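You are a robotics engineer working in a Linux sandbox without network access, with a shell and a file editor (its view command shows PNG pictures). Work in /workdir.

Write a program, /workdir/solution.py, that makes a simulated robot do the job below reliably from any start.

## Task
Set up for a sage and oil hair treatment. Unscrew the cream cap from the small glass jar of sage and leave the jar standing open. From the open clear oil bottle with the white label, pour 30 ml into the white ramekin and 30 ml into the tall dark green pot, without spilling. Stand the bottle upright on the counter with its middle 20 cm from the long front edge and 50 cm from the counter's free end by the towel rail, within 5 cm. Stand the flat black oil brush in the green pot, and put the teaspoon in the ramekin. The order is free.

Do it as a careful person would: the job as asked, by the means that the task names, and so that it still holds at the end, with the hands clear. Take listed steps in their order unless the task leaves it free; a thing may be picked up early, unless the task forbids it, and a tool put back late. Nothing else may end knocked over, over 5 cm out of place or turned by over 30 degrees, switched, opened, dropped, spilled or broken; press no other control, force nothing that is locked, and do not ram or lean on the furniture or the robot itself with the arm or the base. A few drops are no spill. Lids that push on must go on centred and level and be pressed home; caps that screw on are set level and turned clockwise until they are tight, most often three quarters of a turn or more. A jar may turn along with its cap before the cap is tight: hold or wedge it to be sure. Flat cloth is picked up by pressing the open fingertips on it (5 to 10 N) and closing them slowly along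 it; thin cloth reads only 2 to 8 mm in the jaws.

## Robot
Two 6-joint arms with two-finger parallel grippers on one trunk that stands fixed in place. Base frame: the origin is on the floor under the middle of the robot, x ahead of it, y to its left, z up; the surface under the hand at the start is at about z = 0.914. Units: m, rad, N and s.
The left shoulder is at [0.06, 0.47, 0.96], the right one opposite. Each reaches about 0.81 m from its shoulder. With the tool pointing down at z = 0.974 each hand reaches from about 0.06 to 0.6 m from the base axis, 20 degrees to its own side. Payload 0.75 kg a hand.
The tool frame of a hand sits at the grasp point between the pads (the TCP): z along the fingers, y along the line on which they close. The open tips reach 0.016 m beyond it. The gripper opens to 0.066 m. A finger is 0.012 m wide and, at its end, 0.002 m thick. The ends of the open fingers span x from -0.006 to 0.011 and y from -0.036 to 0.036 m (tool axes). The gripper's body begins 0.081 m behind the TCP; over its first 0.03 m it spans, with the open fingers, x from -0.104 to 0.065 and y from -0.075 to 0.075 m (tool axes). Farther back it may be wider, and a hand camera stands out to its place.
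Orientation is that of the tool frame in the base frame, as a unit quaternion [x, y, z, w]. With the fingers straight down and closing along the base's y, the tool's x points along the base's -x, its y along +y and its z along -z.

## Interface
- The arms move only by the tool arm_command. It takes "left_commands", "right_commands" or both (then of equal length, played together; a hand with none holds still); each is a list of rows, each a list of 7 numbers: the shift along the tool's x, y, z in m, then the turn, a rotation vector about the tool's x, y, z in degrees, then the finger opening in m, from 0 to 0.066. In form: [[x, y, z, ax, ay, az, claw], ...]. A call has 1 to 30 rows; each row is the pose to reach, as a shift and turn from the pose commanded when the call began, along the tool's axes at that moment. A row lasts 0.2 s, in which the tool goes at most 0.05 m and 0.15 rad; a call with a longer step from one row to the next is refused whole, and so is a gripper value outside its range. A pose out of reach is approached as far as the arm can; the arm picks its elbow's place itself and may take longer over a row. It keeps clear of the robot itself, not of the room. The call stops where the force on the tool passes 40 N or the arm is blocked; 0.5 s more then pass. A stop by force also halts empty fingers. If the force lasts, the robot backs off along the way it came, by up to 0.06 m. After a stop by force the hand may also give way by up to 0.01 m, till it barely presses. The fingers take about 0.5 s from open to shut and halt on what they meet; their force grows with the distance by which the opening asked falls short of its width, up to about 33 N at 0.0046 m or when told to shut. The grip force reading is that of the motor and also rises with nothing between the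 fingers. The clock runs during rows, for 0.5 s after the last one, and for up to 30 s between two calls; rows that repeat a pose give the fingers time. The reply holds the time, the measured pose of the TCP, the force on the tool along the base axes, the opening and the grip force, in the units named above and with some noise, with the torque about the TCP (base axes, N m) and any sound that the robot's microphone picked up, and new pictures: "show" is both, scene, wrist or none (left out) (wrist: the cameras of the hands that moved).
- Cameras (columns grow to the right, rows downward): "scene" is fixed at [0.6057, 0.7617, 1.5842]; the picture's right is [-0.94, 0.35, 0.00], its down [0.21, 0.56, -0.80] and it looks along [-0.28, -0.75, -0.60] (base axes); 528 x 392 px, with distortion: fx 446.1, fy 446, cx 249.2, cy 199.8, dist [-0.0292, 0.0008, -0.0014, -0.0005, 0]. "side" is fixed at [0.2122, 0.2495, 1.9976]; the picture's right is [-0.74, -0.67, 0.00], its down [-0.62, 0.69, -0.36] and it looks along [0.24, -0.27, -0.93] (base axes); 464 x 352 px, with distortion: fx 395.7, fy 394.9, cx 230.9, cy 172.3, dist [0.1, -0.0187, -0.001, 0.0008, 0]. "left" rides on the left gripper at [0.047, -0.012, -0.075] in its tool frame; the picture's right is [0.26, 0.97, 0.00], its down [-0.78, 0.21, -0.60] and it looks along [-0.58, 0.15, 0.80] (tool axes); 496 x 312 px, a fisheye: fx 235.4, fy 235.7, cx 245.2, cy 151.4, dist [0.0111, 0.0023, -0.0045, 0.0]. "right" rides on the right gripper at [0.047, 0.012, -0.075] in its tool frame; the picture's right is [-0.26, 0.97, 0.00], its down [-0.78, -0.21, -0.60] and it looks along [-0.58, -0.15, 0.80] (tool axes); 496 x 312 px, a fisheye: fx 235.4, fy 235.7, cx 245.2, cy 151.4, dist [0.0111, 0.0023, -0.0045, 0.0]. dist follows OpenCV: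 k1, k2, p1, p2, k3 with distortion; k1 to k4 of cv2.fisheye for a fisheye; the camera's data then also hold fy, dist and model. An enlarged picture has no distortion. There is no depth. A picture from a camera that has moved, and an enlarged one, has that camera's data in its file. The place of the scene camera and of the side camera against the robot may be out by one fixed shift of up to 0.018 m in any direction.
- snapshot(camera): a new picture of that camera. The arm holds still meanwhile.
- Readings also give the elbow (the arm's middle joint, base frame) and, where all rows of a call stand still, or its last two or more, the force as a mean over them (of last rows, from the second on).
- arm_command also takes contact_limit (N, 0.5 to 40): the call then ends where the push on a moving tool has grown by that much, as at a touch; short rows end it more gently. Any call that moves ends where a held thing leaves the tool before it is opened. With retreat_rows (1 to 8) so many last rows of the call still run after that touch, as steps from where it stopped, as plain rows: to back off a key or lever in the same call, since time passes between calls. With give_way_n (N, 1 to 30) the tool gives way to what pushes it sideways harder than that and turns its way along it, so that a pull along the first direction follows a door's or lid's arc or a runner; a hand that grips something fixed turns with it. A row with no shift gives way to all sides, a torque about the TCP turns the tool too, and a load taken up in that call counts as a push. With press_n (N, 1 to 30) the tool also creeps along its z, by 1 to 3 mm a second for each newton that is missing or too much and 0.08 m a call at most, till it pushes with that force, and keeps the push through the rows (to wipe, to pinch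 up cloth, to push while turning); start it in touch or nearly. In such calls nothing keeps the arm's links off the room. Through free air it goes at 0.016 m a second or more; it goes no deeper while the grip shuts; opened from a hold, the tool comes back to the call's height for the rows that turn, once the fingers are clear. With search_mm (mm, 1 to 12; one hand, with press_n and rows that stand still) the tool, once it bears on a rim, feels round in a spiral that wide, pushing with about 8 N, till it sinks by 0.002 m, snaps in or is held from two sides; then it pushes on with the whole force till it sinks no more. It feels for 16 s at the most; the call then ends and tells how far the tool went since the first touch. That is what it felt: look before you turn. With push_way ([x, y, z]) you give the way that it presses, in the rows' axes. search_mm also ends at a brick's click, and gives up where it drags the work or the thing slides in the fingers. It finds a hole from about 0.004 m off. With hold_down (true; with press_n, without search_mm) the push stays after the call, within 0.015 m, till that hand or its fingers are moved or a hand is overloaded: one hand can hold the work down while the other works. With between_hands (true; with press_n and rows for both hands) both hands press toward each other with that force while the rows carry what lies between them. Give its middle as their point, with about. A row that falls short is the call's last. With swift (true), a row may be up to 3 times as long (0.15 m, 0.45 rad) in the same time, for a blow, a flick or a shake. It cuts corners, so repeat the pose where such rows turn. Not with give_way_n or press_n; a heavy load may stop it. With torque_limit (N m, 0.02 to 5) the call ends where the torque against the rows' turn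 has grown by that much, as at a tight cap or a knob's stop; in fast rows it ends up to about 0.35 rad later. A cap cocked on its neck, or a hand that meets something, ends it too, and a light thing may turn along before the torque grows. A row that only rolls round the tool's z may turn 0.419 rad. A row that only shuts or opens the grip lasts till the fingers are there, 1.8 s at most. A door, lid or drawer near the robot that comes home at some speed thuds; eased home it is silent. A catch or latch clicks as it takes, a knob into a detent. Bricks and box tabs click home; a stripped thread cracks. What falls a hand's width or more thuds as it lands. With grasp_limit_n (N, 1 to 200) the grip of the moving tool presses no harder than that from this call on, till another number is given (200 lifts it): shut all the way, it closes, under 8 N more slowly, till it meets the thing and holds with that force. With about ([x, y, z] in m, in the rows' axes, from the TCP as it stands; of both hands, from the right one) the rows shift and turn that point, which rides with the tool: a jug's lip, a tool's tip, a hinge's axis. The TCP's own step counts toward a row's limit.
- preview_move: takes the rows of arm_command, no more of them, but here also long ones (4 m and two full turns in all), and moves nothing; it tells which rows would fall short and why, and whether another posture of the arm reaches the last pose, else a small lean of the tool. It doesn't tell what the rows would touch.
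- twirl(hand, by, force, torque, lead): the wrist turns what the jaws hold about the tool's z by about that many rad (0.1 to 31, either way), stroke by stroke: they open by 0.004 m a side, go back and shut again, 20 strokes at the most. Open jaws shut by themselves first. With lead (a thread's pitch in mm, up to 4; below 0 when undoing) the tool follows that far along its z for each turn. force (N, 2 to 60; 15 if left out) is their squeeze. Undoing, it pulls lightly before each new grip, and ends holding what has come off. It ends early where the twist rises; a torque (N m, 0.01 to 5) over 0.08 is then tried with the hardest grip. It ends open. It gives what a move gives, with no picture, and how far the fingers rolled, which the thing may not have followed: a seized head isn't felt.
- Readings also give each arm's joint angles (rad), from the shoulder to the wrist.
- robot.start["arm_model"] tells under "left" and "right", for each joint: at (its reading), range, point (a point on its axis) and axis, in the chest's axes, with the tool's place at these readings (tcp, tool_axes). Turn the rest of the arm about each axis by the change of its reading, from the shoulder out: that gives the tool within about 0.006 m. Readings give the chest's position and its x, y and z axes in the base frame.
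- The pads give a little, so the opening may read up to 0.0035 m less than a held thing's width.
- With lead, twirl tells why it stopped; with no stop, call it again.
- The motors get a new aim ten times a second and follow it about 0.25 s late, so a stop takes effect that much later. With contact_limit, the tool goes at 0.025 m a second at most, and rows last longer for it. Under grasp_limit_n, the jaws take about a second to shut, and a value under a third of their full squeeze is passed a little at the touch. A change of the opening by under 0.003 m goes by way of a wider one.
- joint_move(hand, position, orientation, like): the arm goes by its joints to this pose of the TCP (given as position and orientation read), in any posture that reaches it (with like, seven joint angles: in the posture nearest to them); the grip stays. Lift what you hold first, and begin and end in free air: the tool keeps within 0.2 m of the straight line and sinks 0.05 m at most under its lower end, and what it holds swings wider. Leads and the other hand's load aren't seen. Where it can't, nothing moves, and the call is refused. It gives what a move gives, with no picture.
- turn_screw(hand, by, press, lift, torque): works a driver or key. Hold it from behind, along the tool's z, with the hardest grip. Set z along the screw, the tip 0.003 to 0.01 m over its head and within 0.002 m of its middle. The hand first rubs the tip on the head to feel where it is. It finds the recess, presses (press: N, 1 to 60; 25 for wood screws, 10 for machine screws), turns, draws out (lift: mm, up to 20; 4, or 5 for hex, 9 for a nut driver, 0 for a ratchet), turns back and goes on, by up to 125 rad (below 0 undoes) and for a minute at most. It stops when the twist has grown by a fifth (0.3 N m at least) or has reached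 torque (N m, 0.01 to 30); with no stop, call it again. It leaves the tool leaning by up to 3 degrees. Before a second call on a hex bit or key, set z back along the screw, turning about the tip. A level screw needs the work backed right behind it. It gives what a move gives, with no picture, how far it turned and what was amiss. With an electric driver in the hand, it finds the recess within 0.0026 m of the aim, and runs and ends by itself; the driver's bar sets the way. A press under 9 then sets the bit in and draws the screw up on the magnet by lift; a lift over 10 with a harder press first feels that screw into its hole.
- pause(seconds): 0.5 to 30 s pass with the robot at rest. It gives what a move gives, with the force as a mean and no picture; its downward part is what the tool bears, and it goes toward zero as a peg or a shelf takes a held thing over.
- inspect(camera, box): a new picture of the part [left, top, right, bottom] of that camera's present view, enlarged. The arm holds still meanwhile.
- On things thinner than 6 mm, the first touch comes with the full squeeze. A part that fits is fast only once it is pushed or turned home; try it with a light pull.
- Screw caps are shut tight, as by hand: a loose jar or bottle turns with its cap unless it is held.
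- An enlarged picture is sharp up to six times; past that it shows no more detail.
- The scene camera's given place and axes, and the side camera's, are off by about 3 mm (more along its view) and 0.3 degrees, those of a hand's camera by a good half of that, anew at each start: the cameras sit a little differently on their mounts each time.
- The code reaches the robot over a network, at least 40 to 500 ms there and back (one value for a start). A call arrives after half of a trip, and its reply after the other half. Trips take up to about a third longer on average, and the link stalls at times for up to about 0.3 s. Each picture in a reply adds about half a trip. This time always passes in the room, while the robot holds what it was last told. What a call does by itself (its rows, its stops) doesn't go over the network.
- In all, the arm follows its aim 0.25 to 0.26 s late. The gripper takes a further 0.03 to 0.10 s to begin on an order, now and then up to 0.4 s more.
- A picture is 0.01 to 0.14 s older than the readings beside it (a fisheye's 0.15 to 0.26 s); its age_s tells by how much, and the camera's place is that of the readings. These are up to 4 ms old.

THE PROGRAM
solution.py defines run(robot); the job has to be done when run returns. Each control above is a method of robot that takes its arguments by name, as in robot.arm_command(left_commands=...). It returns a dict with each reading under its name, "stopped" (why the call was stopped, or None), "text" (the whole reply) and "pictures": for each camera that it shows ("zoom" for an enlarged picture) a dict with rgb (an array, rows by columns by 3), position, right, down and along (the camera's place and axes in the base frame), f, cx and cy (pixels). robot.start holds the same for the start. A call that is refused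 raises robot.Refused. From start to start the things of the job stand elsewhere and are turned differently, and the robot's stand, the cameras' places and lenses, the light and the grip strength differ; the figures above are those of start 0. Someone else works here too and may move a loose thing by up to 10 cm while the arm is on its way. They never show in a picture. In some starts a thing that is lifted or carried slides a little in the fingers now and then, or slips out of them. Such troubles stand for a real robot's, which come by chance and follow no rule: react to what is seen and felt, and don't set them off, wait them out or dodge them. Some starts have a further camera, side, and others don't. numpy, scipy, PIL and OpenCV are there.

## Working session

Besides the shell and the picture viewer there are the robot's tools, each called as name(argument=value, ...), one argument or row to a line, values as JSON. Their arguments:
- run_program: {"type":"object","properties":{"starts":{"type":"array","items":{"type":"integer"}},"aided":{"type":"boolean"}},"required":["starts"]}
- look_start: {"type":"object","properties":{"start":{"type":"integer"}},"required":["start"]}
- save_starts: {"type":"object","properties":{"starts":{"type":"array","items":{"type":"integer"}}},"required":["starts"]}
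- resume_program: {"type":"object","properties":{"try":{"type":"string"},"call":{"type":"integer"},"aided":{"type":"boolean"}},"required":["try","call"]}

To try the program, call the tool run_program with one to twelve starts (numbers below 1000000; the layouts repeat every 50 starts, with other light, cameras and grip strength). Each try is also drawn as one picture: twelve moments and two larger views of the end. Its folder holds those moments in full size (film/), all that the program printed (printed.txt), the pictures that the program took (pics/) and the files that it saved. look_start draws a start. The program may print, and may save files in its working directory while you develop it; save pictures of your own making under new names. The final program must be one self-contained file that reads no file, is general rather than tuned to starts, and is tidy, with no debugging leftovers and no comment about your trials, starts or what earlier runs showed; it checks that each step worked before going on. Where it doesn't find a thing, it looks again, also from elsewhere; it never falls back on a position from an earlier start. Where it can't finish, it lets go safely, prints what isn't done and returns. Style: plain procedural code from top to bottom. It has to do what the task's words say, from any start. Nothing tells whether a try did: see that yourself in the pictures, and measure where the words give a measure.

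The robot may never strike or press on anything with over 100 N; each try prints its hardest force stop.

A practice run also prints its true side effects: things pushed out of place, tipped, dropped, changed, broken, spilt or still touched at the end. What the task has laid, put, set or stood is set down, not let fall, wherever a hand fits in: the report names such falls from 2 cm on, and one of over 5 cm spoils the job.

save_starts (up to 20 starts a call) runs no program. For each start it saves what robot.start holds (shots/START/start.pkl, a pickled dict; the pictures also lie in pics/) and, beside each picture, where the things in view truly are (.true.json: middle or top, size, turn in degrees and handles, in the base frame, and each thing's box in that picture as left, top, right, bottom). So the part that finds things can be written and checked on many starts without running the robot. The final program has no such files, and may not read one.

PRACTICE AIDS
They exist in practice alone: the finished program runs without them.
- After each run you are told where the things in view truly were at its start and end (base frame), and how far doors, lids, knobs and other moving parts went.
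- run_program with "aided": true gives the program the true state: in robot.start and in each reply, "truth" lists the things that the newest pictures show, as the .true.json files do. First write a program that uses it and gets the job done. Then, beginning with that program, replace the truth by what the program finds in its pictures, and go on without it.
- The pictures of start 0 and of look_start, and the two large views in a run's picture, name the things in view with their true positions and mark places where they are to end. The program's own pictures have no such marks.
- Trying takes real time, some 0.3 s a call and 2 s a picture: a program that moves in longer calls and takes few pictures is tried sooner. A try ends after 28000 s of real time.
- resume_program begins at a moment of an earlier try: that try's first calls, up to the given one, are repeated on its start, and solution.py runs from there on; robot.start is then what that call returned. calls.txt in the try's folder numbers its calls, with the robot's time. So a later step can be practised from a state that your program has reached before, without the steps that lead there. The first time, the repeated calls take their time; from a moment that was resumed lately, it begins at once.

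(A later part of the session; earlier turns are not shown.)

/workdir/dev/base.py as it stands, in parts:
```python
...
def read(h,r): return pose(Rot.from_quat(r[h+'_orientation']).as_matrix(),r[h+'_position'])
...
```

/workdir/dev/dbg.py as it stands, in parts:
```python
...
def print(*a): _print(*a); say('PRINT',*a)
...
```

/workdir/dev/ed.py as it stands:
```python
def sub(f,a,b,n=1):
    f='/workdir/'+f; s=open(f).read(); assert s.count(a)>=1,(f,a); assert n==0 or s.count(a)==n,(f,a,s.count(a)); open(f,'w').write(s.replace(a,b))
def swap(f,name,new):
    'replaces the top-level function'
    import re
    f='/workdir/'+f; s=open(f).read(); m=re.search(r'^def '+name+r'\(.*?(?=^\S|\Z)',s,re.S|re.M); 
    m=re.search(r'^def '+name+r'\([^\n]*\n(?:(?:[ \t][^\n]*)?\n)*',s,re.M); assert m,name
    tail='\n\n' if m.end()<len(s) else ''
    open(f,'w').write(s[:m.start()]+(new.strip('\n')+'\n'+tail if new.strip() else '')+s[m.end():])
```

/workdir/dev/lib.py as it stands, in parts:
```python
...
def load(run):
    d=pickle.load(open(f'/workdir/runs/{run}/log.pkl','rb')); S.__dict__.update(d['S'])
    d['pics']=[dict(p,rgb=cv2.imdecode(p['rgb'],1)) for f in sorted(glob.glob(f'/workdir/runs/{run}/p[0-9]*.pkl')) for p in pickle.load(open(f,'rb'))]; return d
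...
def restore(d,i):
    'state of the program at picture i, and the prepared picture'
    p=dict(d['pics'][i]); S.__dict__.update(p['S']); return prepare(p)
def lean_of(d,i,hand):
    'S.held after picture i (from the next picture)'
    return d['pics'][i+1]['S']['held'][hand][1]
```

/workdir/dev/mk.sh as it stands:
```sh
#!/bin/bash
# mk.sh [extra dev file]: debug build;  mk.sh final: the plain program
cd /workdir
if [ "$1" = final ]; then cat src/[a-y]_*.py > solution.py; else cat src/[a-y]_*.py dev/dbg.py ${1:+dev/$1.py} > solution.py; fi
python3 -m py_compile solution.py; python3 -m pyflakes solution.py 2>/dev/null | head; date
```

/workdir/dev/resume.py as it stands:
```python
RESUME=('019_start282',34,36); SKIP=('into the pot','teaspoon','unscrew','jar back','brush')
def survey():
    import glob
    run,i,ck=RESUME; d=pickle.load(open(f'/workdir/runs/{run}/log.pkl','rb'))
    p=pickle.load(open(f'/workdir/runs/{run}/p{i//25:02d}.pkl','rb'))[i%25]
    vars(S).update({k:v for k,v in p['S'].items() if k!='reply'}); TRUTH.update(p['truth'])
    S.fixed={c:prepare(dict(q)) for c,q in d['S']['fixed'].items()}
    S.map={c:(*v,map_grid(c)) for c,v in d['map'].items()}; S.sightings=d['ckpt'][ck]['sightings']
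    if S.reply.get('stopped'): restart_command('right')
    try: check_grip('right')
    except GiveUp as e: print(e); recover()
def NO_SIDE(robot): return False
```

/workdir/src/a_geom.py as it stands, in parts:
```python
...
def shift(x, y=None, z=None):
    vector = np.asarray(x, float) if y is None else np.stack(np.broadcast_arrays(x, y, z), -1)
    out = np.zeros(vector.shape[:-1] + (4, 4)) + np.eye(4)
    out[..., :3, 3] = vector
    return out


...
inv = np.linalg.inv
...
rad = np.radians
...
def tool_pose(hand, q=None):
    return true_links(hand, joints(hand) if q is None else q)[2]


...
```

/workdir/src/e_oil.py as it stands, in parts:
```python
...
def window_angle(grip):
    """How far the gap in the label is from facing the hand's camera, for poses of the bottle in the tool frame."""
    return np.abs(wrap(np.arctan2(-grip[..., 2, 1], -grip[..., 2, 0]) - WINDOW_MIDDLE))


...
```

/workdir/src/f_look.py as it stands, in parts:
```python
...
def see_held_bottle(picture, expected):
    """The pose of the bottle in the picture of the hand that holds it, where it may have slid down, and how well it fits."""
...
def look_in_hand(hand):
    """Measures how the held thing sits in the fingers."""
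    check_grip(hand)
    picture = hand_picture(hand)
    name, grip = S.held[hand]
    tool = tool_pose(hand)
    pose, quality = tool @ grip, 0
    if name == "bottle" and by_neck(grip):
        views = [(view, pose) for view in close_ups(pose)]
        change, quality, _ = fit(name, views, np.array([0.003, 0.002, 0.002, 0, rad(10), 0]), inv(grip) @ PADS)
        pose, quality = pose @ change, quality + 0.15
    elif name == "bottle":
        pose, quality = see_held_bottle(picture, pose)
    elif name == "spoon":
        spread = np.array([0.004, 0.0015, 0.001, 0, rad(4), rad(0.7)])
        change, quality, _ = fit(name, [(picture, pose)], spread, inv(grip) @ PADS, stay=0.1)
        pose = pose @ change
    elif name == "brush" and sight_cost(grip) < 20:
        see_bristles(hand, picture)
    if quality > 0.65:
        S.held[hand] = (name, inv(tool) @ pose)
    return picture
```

View /workdir/v/a.png

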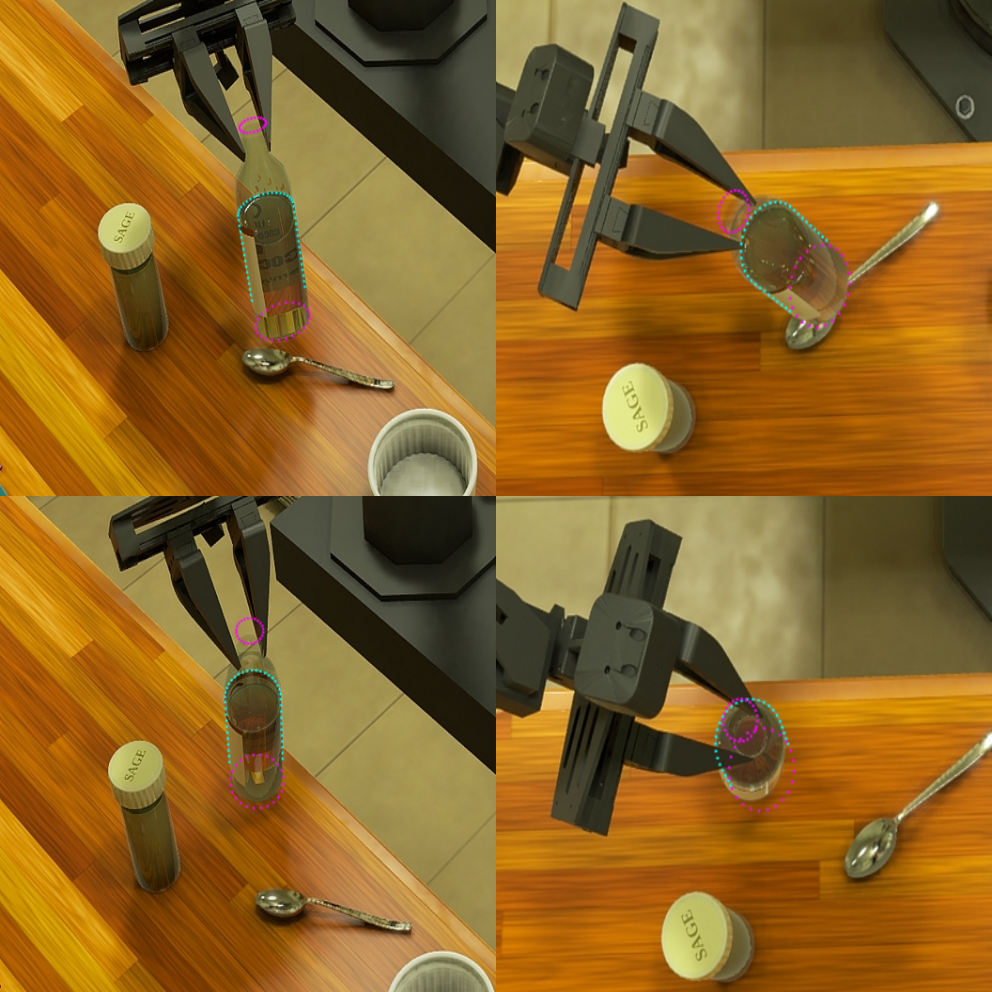

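```bash
cd /workdir; python3 - <<'EOF'
exec(open('/workdir/dev/ed.py').read())
sub('src/f_look.py','np.array([0.003, 0.002, 0.002, 0, rad(10), 0])','np.array([0.003, 0.002, 0.007, rad(2), rad(10), 0])')
EOF
nproc; cat > /tmp/n2.py <<'EOF'
exec(open('/workdir/dev/lib.py').read())
for run in sys.argv[1:]:
    d=load(run); out=[]
    ids=[i for i,p in enumerate(d['pics'][:-1]) if 'look_in_hand' in p['why'][:2] and p['S']['held'].get(p['camera'],('',))[0]=='bottle' and p['camera'] in d['pics'][i+1]['S']['held']]
    for i in ids[::5]:
        p=restore(d,i); h=p['camera']; true=tool_pose(h)@lean_of(d,i,h); row=[]
        for s in (0,.015,.03,.045):
            pose,q=see_held_bottle(p,true@shift(0,0,s)); row.append(f"{(inv(true)@pose)[2,3]*1e3:5.1f}/{q:.2f}")
        print(run,i,'z%.0f win%.0f'%((inv(lean_of(d,i,h)))[2,3]*1e3,np.degrees(window_angle(lean_of(d,i,h)))),*row,flush=True)
EOF
for r in 018_start262 018_start263 018_start264 018_start279 019_start284 019_start285 019_start287 019_start290; do OMP_NUM_THREADS=1 python3 /tmp/n2.py $r > /tmp/o_$r.txt 2>&1 & done; wait; cat /tmp/o_01*.txt
```

```text
2
018_start262 24 z45 win41   0.0/0.98  -0.0/0.98  -0.0/0.92  -0.0/0.86
018_start262 39 z50 win41   0.0/0.94  -0.0/0.94  -0.0/0.88  -0.0/0.88
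018_start262 58 z44 win61   0.0/0.97  -0.0/0.97  -0.0/0.91  -0.0/0.85
018_start262 73 z45 win61   0.0/0.97   0.1/0.97   0.1/0.91   0.1/0.85
018_start263 22 z43 win180   0.0/0.96  -0.0/0.90   0.0/0.96   0.0/0.90
018_start263 35 z43 win70  -0.0/0.99   0.0/0.99   0.0/0.99   0.0/0.93
018_start263 49 z47 win118   0.0/0.96  -0.0/0.96  -0.0/0.90  -0.0/0.84
018_start263 62 z48 win70  -0.0/0.93   0.3/0.93   0.3/0.87   0.3/0.81
018_start263 75 z48 win8   0.0/0.86   2.8/0.92   2.9/0.92   2.8/0.86
018_start264 22 z48 win10   0.0/0.99  15.0/0.93  10.0/0.87   5.0/0.83
018_start264 35 z46 win71   0.0/0.91  -0.1/0.90  -0.1/0.85  -0.2/0.79
018_start264 45 z46 win71   0.0/0.96   0.1/0.96   0.1/0.90   0.0/0.84
018_start264 55 z47 win70   0.0/0.95   0.1/0.96   0.1/0.89   0.1/0.83
018_start279 24 z43 win38   0.0/0.94  -0.0/0.94  -0.0/0.88  -0.0/0.82
018_start279 39 z45 win38   0.0/0.96  -0.0/0.96  -0.0/0.90  -0.0/0.84
018_start279 54 z45 win38  -0.0/0.93  -0.3/0.87  -0.3/0.87  -0.3/0.81
019_start284 25 z45 win72   0.0/0.96  -0.0/0.96  -0.0/0.89  -0.0/0.84
019_start284 40 z47 win72   0.0/0.95   0.0/0.95   0.0/0.89   0.0/0.89
019_start284 59 z42 win68  -0.0/0.95   0.0/0.95   0.0/0.89   0.0/0.89
019_start284 78 z44 win60   0.0/0.97  -0.0/0.97  -0.0/0.91  -0.0/0.91
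019_start285 24 z43 win109  -0.0/0.96  -0.0/0.96  -0.0/0.90  -0.0/0.90
019_start285 43 z48 win68   0.0/0.99   0.0/0.99   0.0/0.92   0.0/0.93
019_start285 60 z49 win68  -0.0/0.99   0.3/0.99   0.3/0.92   0.3/0.87
019_start285 75 z49 win68  -0.0/0.99   0.2/0.99   0.2/0.93   0.2/0.93
019_start287 25 z43 win49   0.0/0.93  -0.1/0.93  -0.1/0.87  -0.0/0.87
019_start287 40 z44 win49   0.0/0.94   0.0/0.94   0.0/0.94   0.0/0.88
019_start287 55 z45 win48   0.0/0.98  -0.0/0.98  -0.0/0.92  -0.0/0.86
019_start290 25 z44 win76   0.0/0.98   0.0/0.98   0.0/0.92   0.0/0.86
019_start290 40 z47 win74   0.0/0.98  -0.0/0.98  -0.0/0.92  -0.0/0.86
019_start290 55 z49 win72   0.0/0.97   0.2/0.98   0.2/0.91   0.1/0.85
```

```bash
cd /workdir; bash dev/mk.sh
```

```text
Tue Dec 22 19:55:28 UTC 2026
```

run_program(
  starts=[291,292,294,295,296,297,299],
  aided=true,
)

```text
start 291: the program ran to its end; ended at 651 s after 377 calls; force stops 0; side effects: none; picture: runs/021_start291/film.png
truly, at the start (base frame, m): sage jar middle [0.472, -0.358, 0.961], turned 58.0 degrees; coconut oil bottle middle [0.511, -0.2, 0.984], turned 103.0 degrees; oil dish middle [0.53, -0.084, 0.937], turned -60.0 degrees; brush pot middle [0.415, 0.077, 0.964], turned 93.0 degrees; counter front top [0.435, -0.5, 0.914], turned 180.0 degrees; oil brush middle [0.44, 0.172, 0.918], turned 163.0 degrees; teaspoon middle [0.368, -0.132, 0.921], turned 115.0 degrees; spice jar lid middle [0.472, -0.358, 1.005], turned 58.0 degrees
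truly, at the end (base frame, m): sage jar middle [0.473, -0.361, 0.961], turned 67.0 degrees; coconut oil bottle middle [0.495, -0.224, 0.984], turned 131.0 degrees; oil dish middle [0.53, -0.084, 0.937], turned -60.0 degrees; brush pot middle [0.415, 0.077, 0.964], turned 93.0 degrees; counter front top [0.435, -0.5, 0.914], turned 180.0 degrees; oil brush middle [0.438, 0.078, 1.013], turned -177.0 degrees; teaspoon middle [0.547, -0.108, 0.955], turned 119.0 degrees
truly, parts that move: black clip lever turns from 0 (shut) to 34 (open) degrees: -0 at the start, -0 to -0 on the way, -0 at the end; pink clip lever turns from 0 (shut) to 34 (open) degrees: -0 at the start, -0 to -0 on the way, -0 at the end; teal clip lever turns from 0 (shut) to 34 (open) degrees: -0 at the start, -0 to -0 on the way, -0 at the end; brown claw clip wing turns from 0 (shut) to 58 (open) degrees: -0 at the start, -0 to -0 on the way, -0 at the end; curling iron clamp turns from 0 (shut) to 24 (open) degrees: -0 at the start, -0 to -0 on the way, -0 at the end; top end chest drawer slides from 0 (shut) to 455 (open) mm: 0 at the start, 0 to 0 on the way, 0 at the end; second end chest drawer slides from 0 (shut) to 455 (open) mm: 0 at the start, 0 to 0 on the way, 0 at the end; curling iron dial turns from 0 (shut) to 240 (open) degrees: 0 at the start, 0 to 0 on the way, 0 at the end
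All done.

start 292: the program ran to its end; ended at 562 s after 393 calls; force stops 0; side effects: none; picture: runs/021_start292/film.png
truly, at the start (base frame, m): sage jar middle [0.413, -0.343, 0.961], turned -12.0 degrees; coconut oil bottle middle [0.486, -0.143, 0.984], turned -35.0 degrees; oil dish middle [0.547, -0.013, 0.937], turned -65.0 degrees; brush pot middle [0.475, 0.122, 0.964], turned 70.0 degrees; counter front top [0.435, -0.45, 0.914], turned -180.0 degrees; oil brush middle [0.389, 0.22, 0.918], turned -5.0 degrees; teaspoon middle [0.329, 0.052, 0.921], turned -115.0 degrees; spice jar lid middle [0.413, -0.343, 1.005], turned -12.0 degrees
truly, at the end (base frame, m): sage jar middle [0.409, -0.345, 0.961], turned -12.0 degrees; coconut oil bottle middle [0.5, -0.169, 0.984], turned -26.0 degrees; oil dish middle [0.547, -0.013, 0.937], turned -65.0 degrees; brush pot middle [0.475, 0.122, 0.964], turned 70.0 degrees; counter front top [0.435, -0.45, 0.914], turned -180.0 degrees; oil brush middle [0.476, 0.099, 1.013], turned 93.0 degrees; teaspoon middle [0.562, 0.011, 0.955], turned -120.0 degrees; spice jar lid middle [0.359, -0.203, 0.922], turned -67.0 degrees
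truly, parts that move: black clip lever turns from 0 (shut) to 34 (open) degrees: -0 at the start, -0 to -0 on the way, -0 at the end; pink clip lever turns from 0 (shut) to 34 (open) degrees: -0 at the start, -0 to -0 on the way, -0 at the end; teal clip lever turns from 0 (shut) to 34 (open) degrees: -0 at the start, -0 to -0 on the way, -0 at the end; brown claw clip wing turns from 0 (shut) to 58 (open) degrees: -0 at the start, -0 to -0 on the way, -0 at the end; curling iron clamp turns from 0 (shut) to 24 (open) degrees: -0 at the start, -0 to -0 on the way, -0 at the end; curling iron dial turns from 0 (shut) to 240 (open) degrees: 0 at the start, 0 to 0 on the way, 0 at the end; second end chest drawer slides from 0 (shut) to 455 (open) mm: 0 at the start, 0 to 0 on the way, 0 at the end; top end chest drawer slides from 0 (shut) to 455 (open) mm: 0 at the start, 0 to 0 on the way, 0 at the end
All done.

start 294: the program ran to its end; ended at 540 s after 359 calls; force stops 0; side effects: none; picture: runs/021_start294/film.png
truly, at the start (base frame, m): sage jar middle [0.514, -0.239, 0.961], turned 138.0 degrees; coconut oil bottle middle [0.45, -0.14, 0.984], turned -180.0 degrees; oil dish middle [0.442, -0.018, 0.937], turned 112.0 degrees; brush pot middle [0.448, 0.094, 0.964], turned 80.0 degrees; counter front top [0.385, -0.45, 0.914], turned -180.0 degrees; oil brush middle [0.343, 0.205, 0.918], turned 91.0 degrees; teaspoon middle [0.295, -0.148, 0.921], turned 90.0 degrees; spice jar lid middle [0.514, -0.239, 1.005], turned 138.0 degrees; hair lock middle [0.71, -0.489, 1.208]; hair lock middle [0.71, -0.478, 1.212]; hair lock middle [0.71, -0.467, 1.217]; hair lock middle [0.71, -0.5, 1.213]; hair lock middle [0.71, -0.511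, 1.213]; hair lock middle [0.71, -0.457, 1.224]; hair lock middle [0.71, -0.522, 1.214]; hair lock middle [0.71, -0.533, 1.218]
truly, at the end (base frame, m): sage jar middle [0.514, -0.24, 0.961], turned 146.0 degrees; coconut oil bottle middle [0.447, -0.169, 0.984], turned 102.0 degrees; oil dish middle [0.442, -0.018, 0.937], turned 113.0 degrees; brush pot middle [0.448, 0.094, 0.964], turned 80.0 degrees; counter front top [0.385, -0.45, 0.914], turned -180.0 degrees; oil brush middle [0.449, 0.071, 1.013], turned 92.0 degrees; teaspoon middle [0.476, -0.007, 0.957], turned -160.0 degrees
truly, parts that move: black clip lever turns from 0 (shut) to 34 (open) degrees: -0 at the start, -0 to -0 on the way, -0 at the end; pink clip lever turns from 0 (shut) to 34 (open) degrees: -0 at the start, -0 to -0 on the way, -0 at the end; teal clip lever turns from 0 (shut) to 34 (open) degrees: -0 at the start, -0 to -0 on the way, -0 at the end; brown claw clip wing turns from 0 (shut) to 58 (open) degrees: -0 at the start, -0 to -0 on the way, -0 at the end; curling iron clamp turns from 0 (shut) to 24 (open) degrees: -0 at the start, -0 to -0 on the way, -0 at the end; curling iron dial turns from 0 (shut) to 240 (open) degrees: 0 at the start, 0 to 0 on the way, 0 at the end; top end chest drawer slides from 0 (shut) to 455 (open) mm: 0 at the start, 0 to 0 on the way, 0 at the end
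All done.

start 295: the program ran to its end; ended at 586 s after 421 calls; force stops 0; side effects: none; picture: runs/021_start295/film.png
truly, at the start (base frame, m): sage jar middle [0.609, -0.328, 0.961], turned -43.0 degrees; coconut oil bottle middle [0.535, -0.249, 0.984], turned -143.0 degrees; oil dish middle [0.544, -0.008, 0.937], turned -151.0 degrees; brush pot middle [0.487, 0.125, 0.964], turned -4.0 degrees; counter front top [0.485, -0.45, 0.914], turned -180.0 degrees; oil brush middle [0.491, 0.264, 0.918], turned -166.0 degrees; teaspoon middle [0.405, -0.017, 0.921], turned 119.0 degrees; spice jar lid middle [0.609, -0.328, 1.005], turned -43.0 degrees
truly, at the end (base frame, m): sage jar middle [0.606, -0.329, 0.961], turned -53.0 degrees; coconut oil bottle middle [0.548, -0.167, 0.984], turned 117.0 degrees; oil dish middle [0.544, -0.008, 0.937], turned -151.0 degrees; brush pot middle [0.487, 0.125, 0.964], turned -4.0 degrees; counter front top [0.485, -0.45, 0.914], turned -180.0 degrees; oil brush middle [0.508, 0.135, 1.013], turned -154.0 degrees; teaspoon middle [0.561, -0.031, 0.955], turned 117.0 degrees; spice jar lid middle [0.438, -0.199, 0.922], turned -90.0 degrees
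truly, parts that move: black clip lever turns from 0 (shut) to 34 (open) degrees: -0 at the start, -0 to -0 on the way, -0 at the end; pink clip lever turns from 0 (shut) to 34 (open) degrees: -0 at the start, -0 to -0 on the way, -0 at the end; teal clip lever turns from 0 (shut) to 34 (open) degrees: -0 at the start, -0 to -0 on the way, -0 at the end; brown claw clip wing turns from 0 (shut) to 58 (open) degrees: -0 at the start, -0 to -0 on the way, -0 at the end; top end chest drawer slides from 0 (shut) to 455 (open) mm: 0 at the start, 0 to 0 on the way, 0 at the end; curling iron clamp turns from 0 (shut) to 24 (open) degrees: -0 at the start, -0 to -0 on the way, -0 at the end; curling iron dial turns from 0 (shut) to 240 (open) degrees: 0 at the start, 0 to 0 on the way, 0 at the end; second end chest drawer slides from 0 (shut) to 455 (open) mm: 0 at the start, 0 to 0 on the way, 0 at the end
While trying to put the teaspoon in the ramekin: the spoon has been moved.
All done.

start 296: the program ran to its end; ended at 948 s after 616 calls; force stops 0; side effects: none; picture: runs/021_start296/film.png
truly, at the start (base frame, m): sage jar middle [0.411, -0.182, 0.961], turned -39.0 degrees; coconut oil bottle middle [0.492, -0.174, 0.984], turned -153.0 degrees; oil dish middle [0.547, -0.053, 0.937], turned 83.0 degrees; brush pot middle [0.527, 0.217, 0.964], turned 51.0 degrees; counter front top [0.435, -0.45, 0.914], turned -180.0 degrees; oil brush middle [0.406, 0.174, 0.918], turned 104.0 degrees; teaspoon middle [0.442, 0.038, 0.921], turned -174.0 degrees; spice jar lid middle [0.411, -0.182, 1.005], turned -39.0 degrees
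truly, at the end (base frame, m): sage jar middle [0.412, -0.184, 0.961], turned -39.0 degrees; coconut oil bottle middle [0.497, -0.173, 0.984], turned -124.0 degrees; oil dish middle [0.547, -0.053, 0.937], turned 83.0 degrees; brush pot middle [0.527, 0.217, 0.964], turned 51.0 degrees; counter front top [0.435, -0.45, 0.914], turned -180.0 degrees; oil brush middle [0.527, 0.194, 1.013], turned 88.0 degrees; teaspoon middle [0.522, -0.044, 0.954], turned -9.0 degrees
truly, parts that move: black clip lever turns from 0 (shut) to 34 (open) degrees: -0 at the start, -0 to -0 on the way, -0 at the end; pink clip lever turns from 0 (shut) to 34 (open) degrees: -0 at the start, -0 to -0 on the way, -0 at the end; teal clip lever turns from 0 (shut) to 34 (open) degrees: -0 at the start, -0 to -0 on the way, -0 at the end; brown claw clip wing turns from 0 (shut) to 58 (open) degrees: -0 at the start, -0 to -0 on the way, -0 at the end; curling iron clamp turns from 0 (shut) to 24 (open) degrees: -0 at the start, -0 to -0 on the way, -0 at the end; top end chest drawer slides from 0 (shut) to 455 (open) mm: 0 at the start, 0 to 0 on the way, 0 at the end; curling iron dial turns from 0 (shut) to 240 (open) degrees: 0 at the start, 0 to 0 on the way, 0 at the end
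While trying to put the teaspoon in the ramekin: the spoon slipped out of the fingers.
While trying to put the teaspoon in the ramekin: the spoon cannot be found.
While trying to put the teaspoon in the ramekin: the spoon cannot be found.
While trying to put the teaspoon in the ramekin: the spoon cannot be found.
While trying to put the teaspoon in the ramekin: the spoon cannot be found.
While trying to put the teaspoon in the ramekin: the spoon cannot be found.
Not done: put the teaspoon in the ramekin.

start 297: the program ran to its end; ended at 612 s after 372 calls; force stops 0; side effects: none; picture: runs/021_start297/film.png
truly, at the start (base frame, m): sage jar middle [0.43, -0.333, 0.961], turned 69.0 degrees; coconut oil bottle middle [0.563, -0.199, 0.984], turned -26.0 degrees; oil dish middle [0.619, -0.048, 0.937], turned -20.0 degrees; brush pot middle [0.463, 0.053, 0.964], turned 114.0 degrees; counter front top [0.485, -0.5, 0.914], turned -180.0 degrees; oil brush middle [0.442, 0.187, 0.918], turned -150.0 degrees; teaspoon middle [0.403, -0.127, 0.921], turned 137.0 degrees; spice jar lid middle [0.43, -0.333, 1.005], turned 69.0 degrees
truly, at the end (base frame, m): sage jar middle [0.43, -0.331, 0.961], turned 68.0 degrees; coconut oil bottle middle [0.546, -0.225, 0.984], turned -26.0 degrees; oil dish middle [0.619, -0.048, 0.937], turned -20.0 degrees; brush pot middle [0.463, 0.053, 0.964], turned 114.0 degrees; counter front top [0.485, -0.5, 0.914], turned -180.0 degrees; oil brush middle [0.486, 0.052, 1.014], turned -175.0 degrees; teaspoon middle [0.623, -0.074, 0.954], turned 103.0 degrees
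truly, parts that move: black clip lever turns from 0 (shut) to 34 (open) degrees: -0 at the start, -0 to -0 on the way, -0 at the end; pink clip lever turns from 0 (shut) to 34 (open) degrees: -0 at the start, -0 to -0 on the way, -0 at the end; teal clip lever turns from 0 (shut) to 34 (open) degrees: -0 at the start, -0 to -0 on the way, -0 at the end; top end chest drawer slides from 0 (shut) to 455 (open) mm: 0 at the start, 0 to 0 on the way, 0 at the end; curling iron clamp turns from 0 (shut) to 24 (open) degrees: -0 at the start, -0 to -0 on the way, -0 at the end; brown claw clip wing turns from 0 (shut) to 58 (open) degrees: -0 at the start, -0 to -0 on the way, -0 at the end
All done.

start 299: the program ran to its end; ended at 604 s after 451 calls; force stops 0; side effects: none; picture: runs/021_start299/film.png
truly, at the start (base frame, m): sage jar middle [0.51, -0.363, 0.961], turned -156.0 degrees; coconut oil bottle middle [0.512, -0.102, 0.984], turned 136.0 degrees; oil dish middle [0.552, 0.017, 0.937], turned 6.0 degrees; brush pot middle [0.49, 0.132, 0.964], turned -15.0 degrees; counter front top [0.435, -0.45, 0.914], turned -180.0 degrees; oil brush middle [0.366, 0.231, 0.918], turned 110.0 degrees; teaspoon middle [0.375, -0.06, 0.921], turned -150.0 degrees; spice jar lid middle [0.51, -0.363, 1.005], turned -156.0 degrees
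truly, at the end (base frame, m): sage jar middle [0.508, -0.364, 0.961], turned -157.0 degrees; coconut oil bottle middle [0.501, -0.17, 0.984], turned 71.0 degrees; oil dish middle [0.552, 0.017, 0.937], turned 6.0 degrees; brush pot middle [0.49, 0.132, 0.964], turned -15.0 degrees; counter front top [0.435, -0.45, 0.914], turned -180.0 degrees; oil brush middle [0.485, 0.109, 1.013], turned 79.0 degrees; teaspoon middle [0.551, 0.054, 0.958], turned -77.0 degrees; spice jar lid middle [0.389, -0.172, 0.922], turned 180.0 degrees
truly, parts that move: black clip lever turns from 0 (shut) to 34 (open) degrees: -0 at the start, -0 to -0 on the way, -0 at the end; pink clip lever turns from 0 (shut) to 34 (open) degrees: -0 at the start, -0 to -0 on the way, -0 at the end; teal clip lever turns from 0 (shut) to 34 (open) degrees: -0 at the start, -0 to -0 on the way, -0 at the end; brown claw clip wing turns from 0 (shut) to 58 (open) degrees: -0 at the start, -0 to -0 on the way, -0 at the end; curling iron clamp turns from 0 (shut) to 24 (open) degrees: -0 at the start, -0 to -0 on the way, -0 at the end; curling iron dial turns from 0 (shut) to 240 (open) degrees: 0 at the start, 0 to 0 on the way, 0 at the end; second end chest drawer slides from 0 (shut) to 455 (open) mm: 0 at the start, 0 to 0 on the way, 0 at the end; top end chest drawer slides from 0 (shut) to 455 (open) mm: 0 at the start, 0 to 0 on the way, 0 at the end
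All done.
```

```bash
cd /workdir; python3 dev/judge.py 021; grep -v "reg " runs/021_start296/trace.txt | awk '/===== put the teaspoon/{f=1} f' | head -60 | cut -c1-220
```

```text
021_start291 bottle 6 tilt 0 | brush 23 z1.013 | spoon 29 z0.955 | cap z0.922 | jar 3 | F 37 | {'ramekin': 31.3, 'pot': 28.6} True
021_start292 bottle 1 tilt 0 | brush 23 z1.013 | spoon 28 z0.955 | cap z0.922 | jar 4 | F 37 | {'ramekin': 29.4, 'pot': 29.1} True
021_start294 bottle 3 tilt 0 | brush 23 z1.013 | spoon 36 z0.957 | cap z0.922 | jar 1 | F 31 | {'ramekin': 28.9, 'pot': 29.7} True
021_start295 bottle 4 tilt 0 | brush 23 z1.013 | spoon 29 z0.955 | cap z0.922 | jar 3 | F 31 | {'ramekin': 29.8, 'pot': 29.0} True
      [178 p74 t278] PRINT While trying to put the teaspoon in the ramekin: the spoon has been moved.
021_start296 bottle 4 tilt 0 | brush 23 z1.013 | spoon 27 z0.954 | cap z0.922 | jar 2 | F 35 | {'ramekin': 29.6, 'pot': 29.5} True
      [289 p101 t458] PRINT While trying to put the teaspoon in the ramekin: the spoon slipped out of the fingers.
      [317 p118 t505] PRINT While trying to put the teaspoon in the ramekin: the spoon cannot be found.
      [344 p135 t548] PRINT While trying to put the teaspoon in the ramekin: the spoon cannot be found.
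      [371 p152 t593] PRINT While trying to put the teaspoon in the ramekin: the spoon cannot be found.
      [580 p229 t892] PRINT While trying to put the teaspoon in the ramekin: the spoon cannot be found.
      [607 p246 t938] PRINT While trying to put the teaspoon in the ramekin: the spoon cannot be found.
      [616 p253 t948] PRINT Not done: put the teaspoon in the ramekin.
021_start297 bottle 6 tilt 0 | brush 23 z1.014 | spoon 26 z0.954 | cap z0.922 | jar 2 | F 36 | {'ramekin': 29.8, 'pot': 28.7} False
021_start299 bottle 1 tilt 0 | brush 24 z1.013 | spoon 37 z0.958 | cap z0.922 | jar 2 | F 33 | {'ramekin': 33.4, 'pot': 28.6} True
[223 p84 t357] ===== put the teaspoon in the ramekin
[229 p87 t372] look_at spoon left d[1.0, -1.1, 0.0] r[0.0, 0.0, 0.1] true[2, 1, 0] yaw0 tilt0/0
[229 p87 t372] reach left [[-55, 40, 46, 21, 83, 119], [-53, 44, 45, 21, 79, 121]]
[238 p88 t381] look_at spoon left d[-1.1, -1.1, 0.0] r[0.0, 0.0, 0.1] true[3, 2, 0] yaw0 tilt0/0
[244 p88 t388] fingers left 0 0.0073 z 0.0199 F [  7.9 -13.2  12.2]
[247 p89 t391]    fit spoon [89] 0.871 0.208 d[-2.2, 1.5, 2.4] r[-0.0, -1.4, -0.0]
[247 p89 t391] in_hand left spoon d[-2.2, 1.5, 2.4] r[-0.0, -1.4, -0.0] gap 0.0073 true[5, 1, 2] yaw-0 tilt2/1
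[252 p92 t407]    fit spoon [92] 0.86 0.264 d[0.1, -1.7, 0.2] r[-0.1, 0.1, -0.1]
[252 p92 t407] in_hand left spoon d[0.1, -1.7, 0.2] r[-0.1, 0.1, -0.1] gap 0.0073 true[4, 1, 2] yaw0 tilt0/1
[254 p94 t407] reach left [[-51, 30, 71, -22, 67, -118], [-51, 31, 74, -23, 62, -116]]
[262 p94 t417] fingers left 0.03 0.0302 z 0.0194 F [ 3.  -3.2  1.4]
[271 p97 t435] look_at spoon right d[-1.3, -0.3, -0.0] r[-0.0, 0.0, 0.1] true[3, 0, 1] yaw0 tilt1/0
[271 p97 t435] reach right [[51, 7, 102, 21, 41, -37], [53, 16, 95, 20, 38, -35]]
[275 p98 t440] look_at spoon right d[-0.9, 0.1, 0.0] r[0.0, 0.0, -0.4] true[3, -1, 1] yaw-0 tilt1/0
[283 p98 t448] fingers right 0 0.008 z 0.0203 F [-3.  -1.5  9.7]
[286 p99 t452]    fit spoon [99] 0 0 d[0.0, 0.0, 0.0] r[0.0, 0.0, 0.0]
[286 p99 t452] in_hand right spoon d[0.0, 0.0, -0.0] r[0.0, 0.0, -0.0] gap 0.008 true[1, -2, 1] yaw1 tilt1/21
[289 p101 t458] PRINT While trying to put the teaspoon in the ramekin: the spoon slipped out of the fingers.
[294 p105 t462]    fit spoon [102, 103, 104] 0.263 1 d[-4.5, 2.7, 0.0] r[0.0, 0.0, -1.0]
[294 p105 t462]    fit spoon [102, 103, 104] 0.322 0.875 d[-5.0, 3.4, 0.0] r[0.0, 0.0, -1.0]
[294 p105 t462]    fit spoon [102, 103, 104] 0.323 0.875 d[5.2, 3.4, 0.0] r[0.0, 0.0, -5.1]
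[297 p106 t472]    fit spoon [102, 103, 104] 0.258 1 d[-4.4, 2.6, 0.0] r[0.0, 0.0, -0.9]
[297 p106 t472]    fit spoon [102, 103, 104] 0.35 0.875 d[-4.2, 3.1, 0.0] r[0.0, 0.0, -1.2]
[297 p106 t472]    fit spoon [102, 103, 104] 0.326 0.861 d[4.8, 3.9, 0.0] r[0.0, 0.0, -0.7]
[299 p108 t472]    fit spoon [102, 103, 104] 0.333 0.875 d[1.7, -1.7, 0.0] r[0.0, 0.0, -4.2]
[299 p108 t472]    fit spoon [102, 103, 104] 0.225 0.875 d[2.3, -7.1, 0.0] r[0.0, 0.0, 3.6]
[299 p108 t472]    fit spoon [102, 103, 104] 0.225 1 d[5.4, -1.2, 0.0] r[0.0, 0.0, -6.7]
[302 p109 t481]    fit spoon [102, 103, 104] 0.334 0.944 d[1.9, 0.9, 0.0] r[0.0, 0.0, -1.8]
[302 p109 t481]    fit spoon [102, 103, 104] 0.196 0.597 d[-5.0, 4.4, 0.0] r[0.0, 0.0, 3.4]
[302 p109 t481]    fit spoon [102, 103, 104] 0.27 0.903 d[-6.6, -3.4, 0.0] r[0.0, 0.0, 5.0]
[304 p111 t481]    fit spoon [102, 103, 104] 0.206 0.861 d[6.7, -5.8, 0.0] r[0.0, 0.0, 1.2]
[304 p111 t481]    fit spoon [102, 103, 104] 0.254 0.889 d[-3.2, 0.7, 0.0] r[0.0, 0.0, 4.9]
[304 p111 t481]    fit spoon [102, 103, 104] 0.177 0.639 d[-7.8, 7.8, 0.0] r[0.0, 0.0, 3.4]
[307 p112 t489]    fit spoon [102, 103, 104] 0.217 1 d[4.4, -4.4, 0.0] r[0.0, 0.0, -1.1]
[307 p112 t489]    fit spoon [102, 103, 104] 0.166 1 d[-7.7, 7.8, 0.0] r[0.0, 0.0, 3.5]
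[307 p112 t489]    fit spoon [102, 103, 104] 0.244 1 d[4.5, -0.8, 0.0] r[0.0, 0.0, -3.5]
[309 p114 t489]    fit spoon [102, 103, 104] 0.217 1 d[4.4, -4.4, 0.0] r[0.0, 0.0, -1.1]
[309 p114 t489]    fit spoon [102, 103, 104] 0.213 1 d[3.1, -3.0, 0.0] r[0.0, 0.0, -5.6]
[309 p114 t489]    fit spoon [102, 103, 104] 0.166 1 d[-7.7, 7.8, 0.0] r[0.0, 0.0, 3.5]
[312 p115 t498]    fit spoon [102, 103, 104] 0.217 1 d[4.4, -4.4, 0.0] r[0.0, 0.0, -1.1]
[312 p115 t498]    fit spoon [102, 103, 104] 0.166 1 d[-7.7, 7.8, 0.0] r[0.0, 0.0, 3.5]
[312 p115 t498]    fit spoon [102, 103, 104] 0.244 1 d[4.5, -0.8, 0.0] r[0.0, 0.0, -3.5]
[314 p117 t498]    fit spoon [102, 103, 104] 0.209 1 d[4.4, -4.4, 0.0] r[0.0, 0.0, -1.0]
[314 p117 t498]    fit spoon [102, 103, 104] 0.256 1 d[-11.4, 0.9, 0.0] r[0.0, 0.0, -5.1]
[314 p117 t498]    fit spoon [102, 103, 104] 0.218 1 d[-2.4, 0.8, 0.0] r[0.0, 0.0, 4.0]
[317 p118 t505]    fit spoon [102, 103, 104] 0.2 1 d[4.4, -4.4, 0.0] r[0.0, 0.0, -1.0]
[317 p118 t505]    fit spoon [102, 103, 104] 0.216 1 d[-2.3, 0.7, 0.0] r[0.0, 0.0, 4.0]
[317 p118 t505]    fit spoon [102, 103, 104] 0.209 1 d[0.5, 4.1, 0.0] r[0.0, 0.0, -8.2]
[317 p118 t505] PRINT While trying to put the teaspoon in the ramekin: the spoon cannot be found.
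[321 p122 t505]    fit spoon [119, 120, 121] 0.263 1 d[-4.6, 2.7, 0.0] r[0.0, 0.0, -1.1]
[321 p122 t505]    fit spoon [119, 120, 121] 0.32 0.875 d[-3.9, 3.3, 0.0] r[0.0, 0.0, -0.9]
[321 p122 t505]    fit spoon [119, 120, 121] 0.315 0.875 d[4.9, 3.2, 0.0] r[0.0, 0.0, -3.9]
[324 p123 t515]    fit spoon [119, 120, 121] 0.258 1 d[-4.6, 2.6, 0.0] r[0.0, 0.0, -1.0]
[324 p123 t515]    fit spoon [119, 120, 121] 0.352 0.875 d[-4.2, 3.0, 0.0] r[0.0, 0.0, -1.2]
[324 p123 t515]    fit spoon [119, 120, 121] 0.325 0.861 d[5.1, 4.0, 0.0] r[0.0, 0.0, -0.7]
[326 p125 t515]    fit spoon [119, 120, 121] 0.265 0.875 d[-3.2, -2.8, 0.0] r[0.0, 0.0, 11.1]
[326 p125 t515]    fit spoon [119, 120, 121] 0.403 0.542 d[-5.1, 1.0, 0.0] r[0.0, 0.0, -8.1]
[326 p125 t515]    fit spoon [119, 120, 121] 0.337 0.944 d[-2.6, -5.9, 0.0] r[0.0, 0.0, -2.0]
[329 p126 t524]    fit spoon [119, 120, 121] 0.19 0.597 d[-6.3, 3.5, 0.0] r[0.0, 0.0, 2.1]
[329 p126 t524]    fit spoon [119, 120, 121] 0.206 1 d[5.4, -1.2, 0.0] r[0.0, 0.0, -6.7]
```

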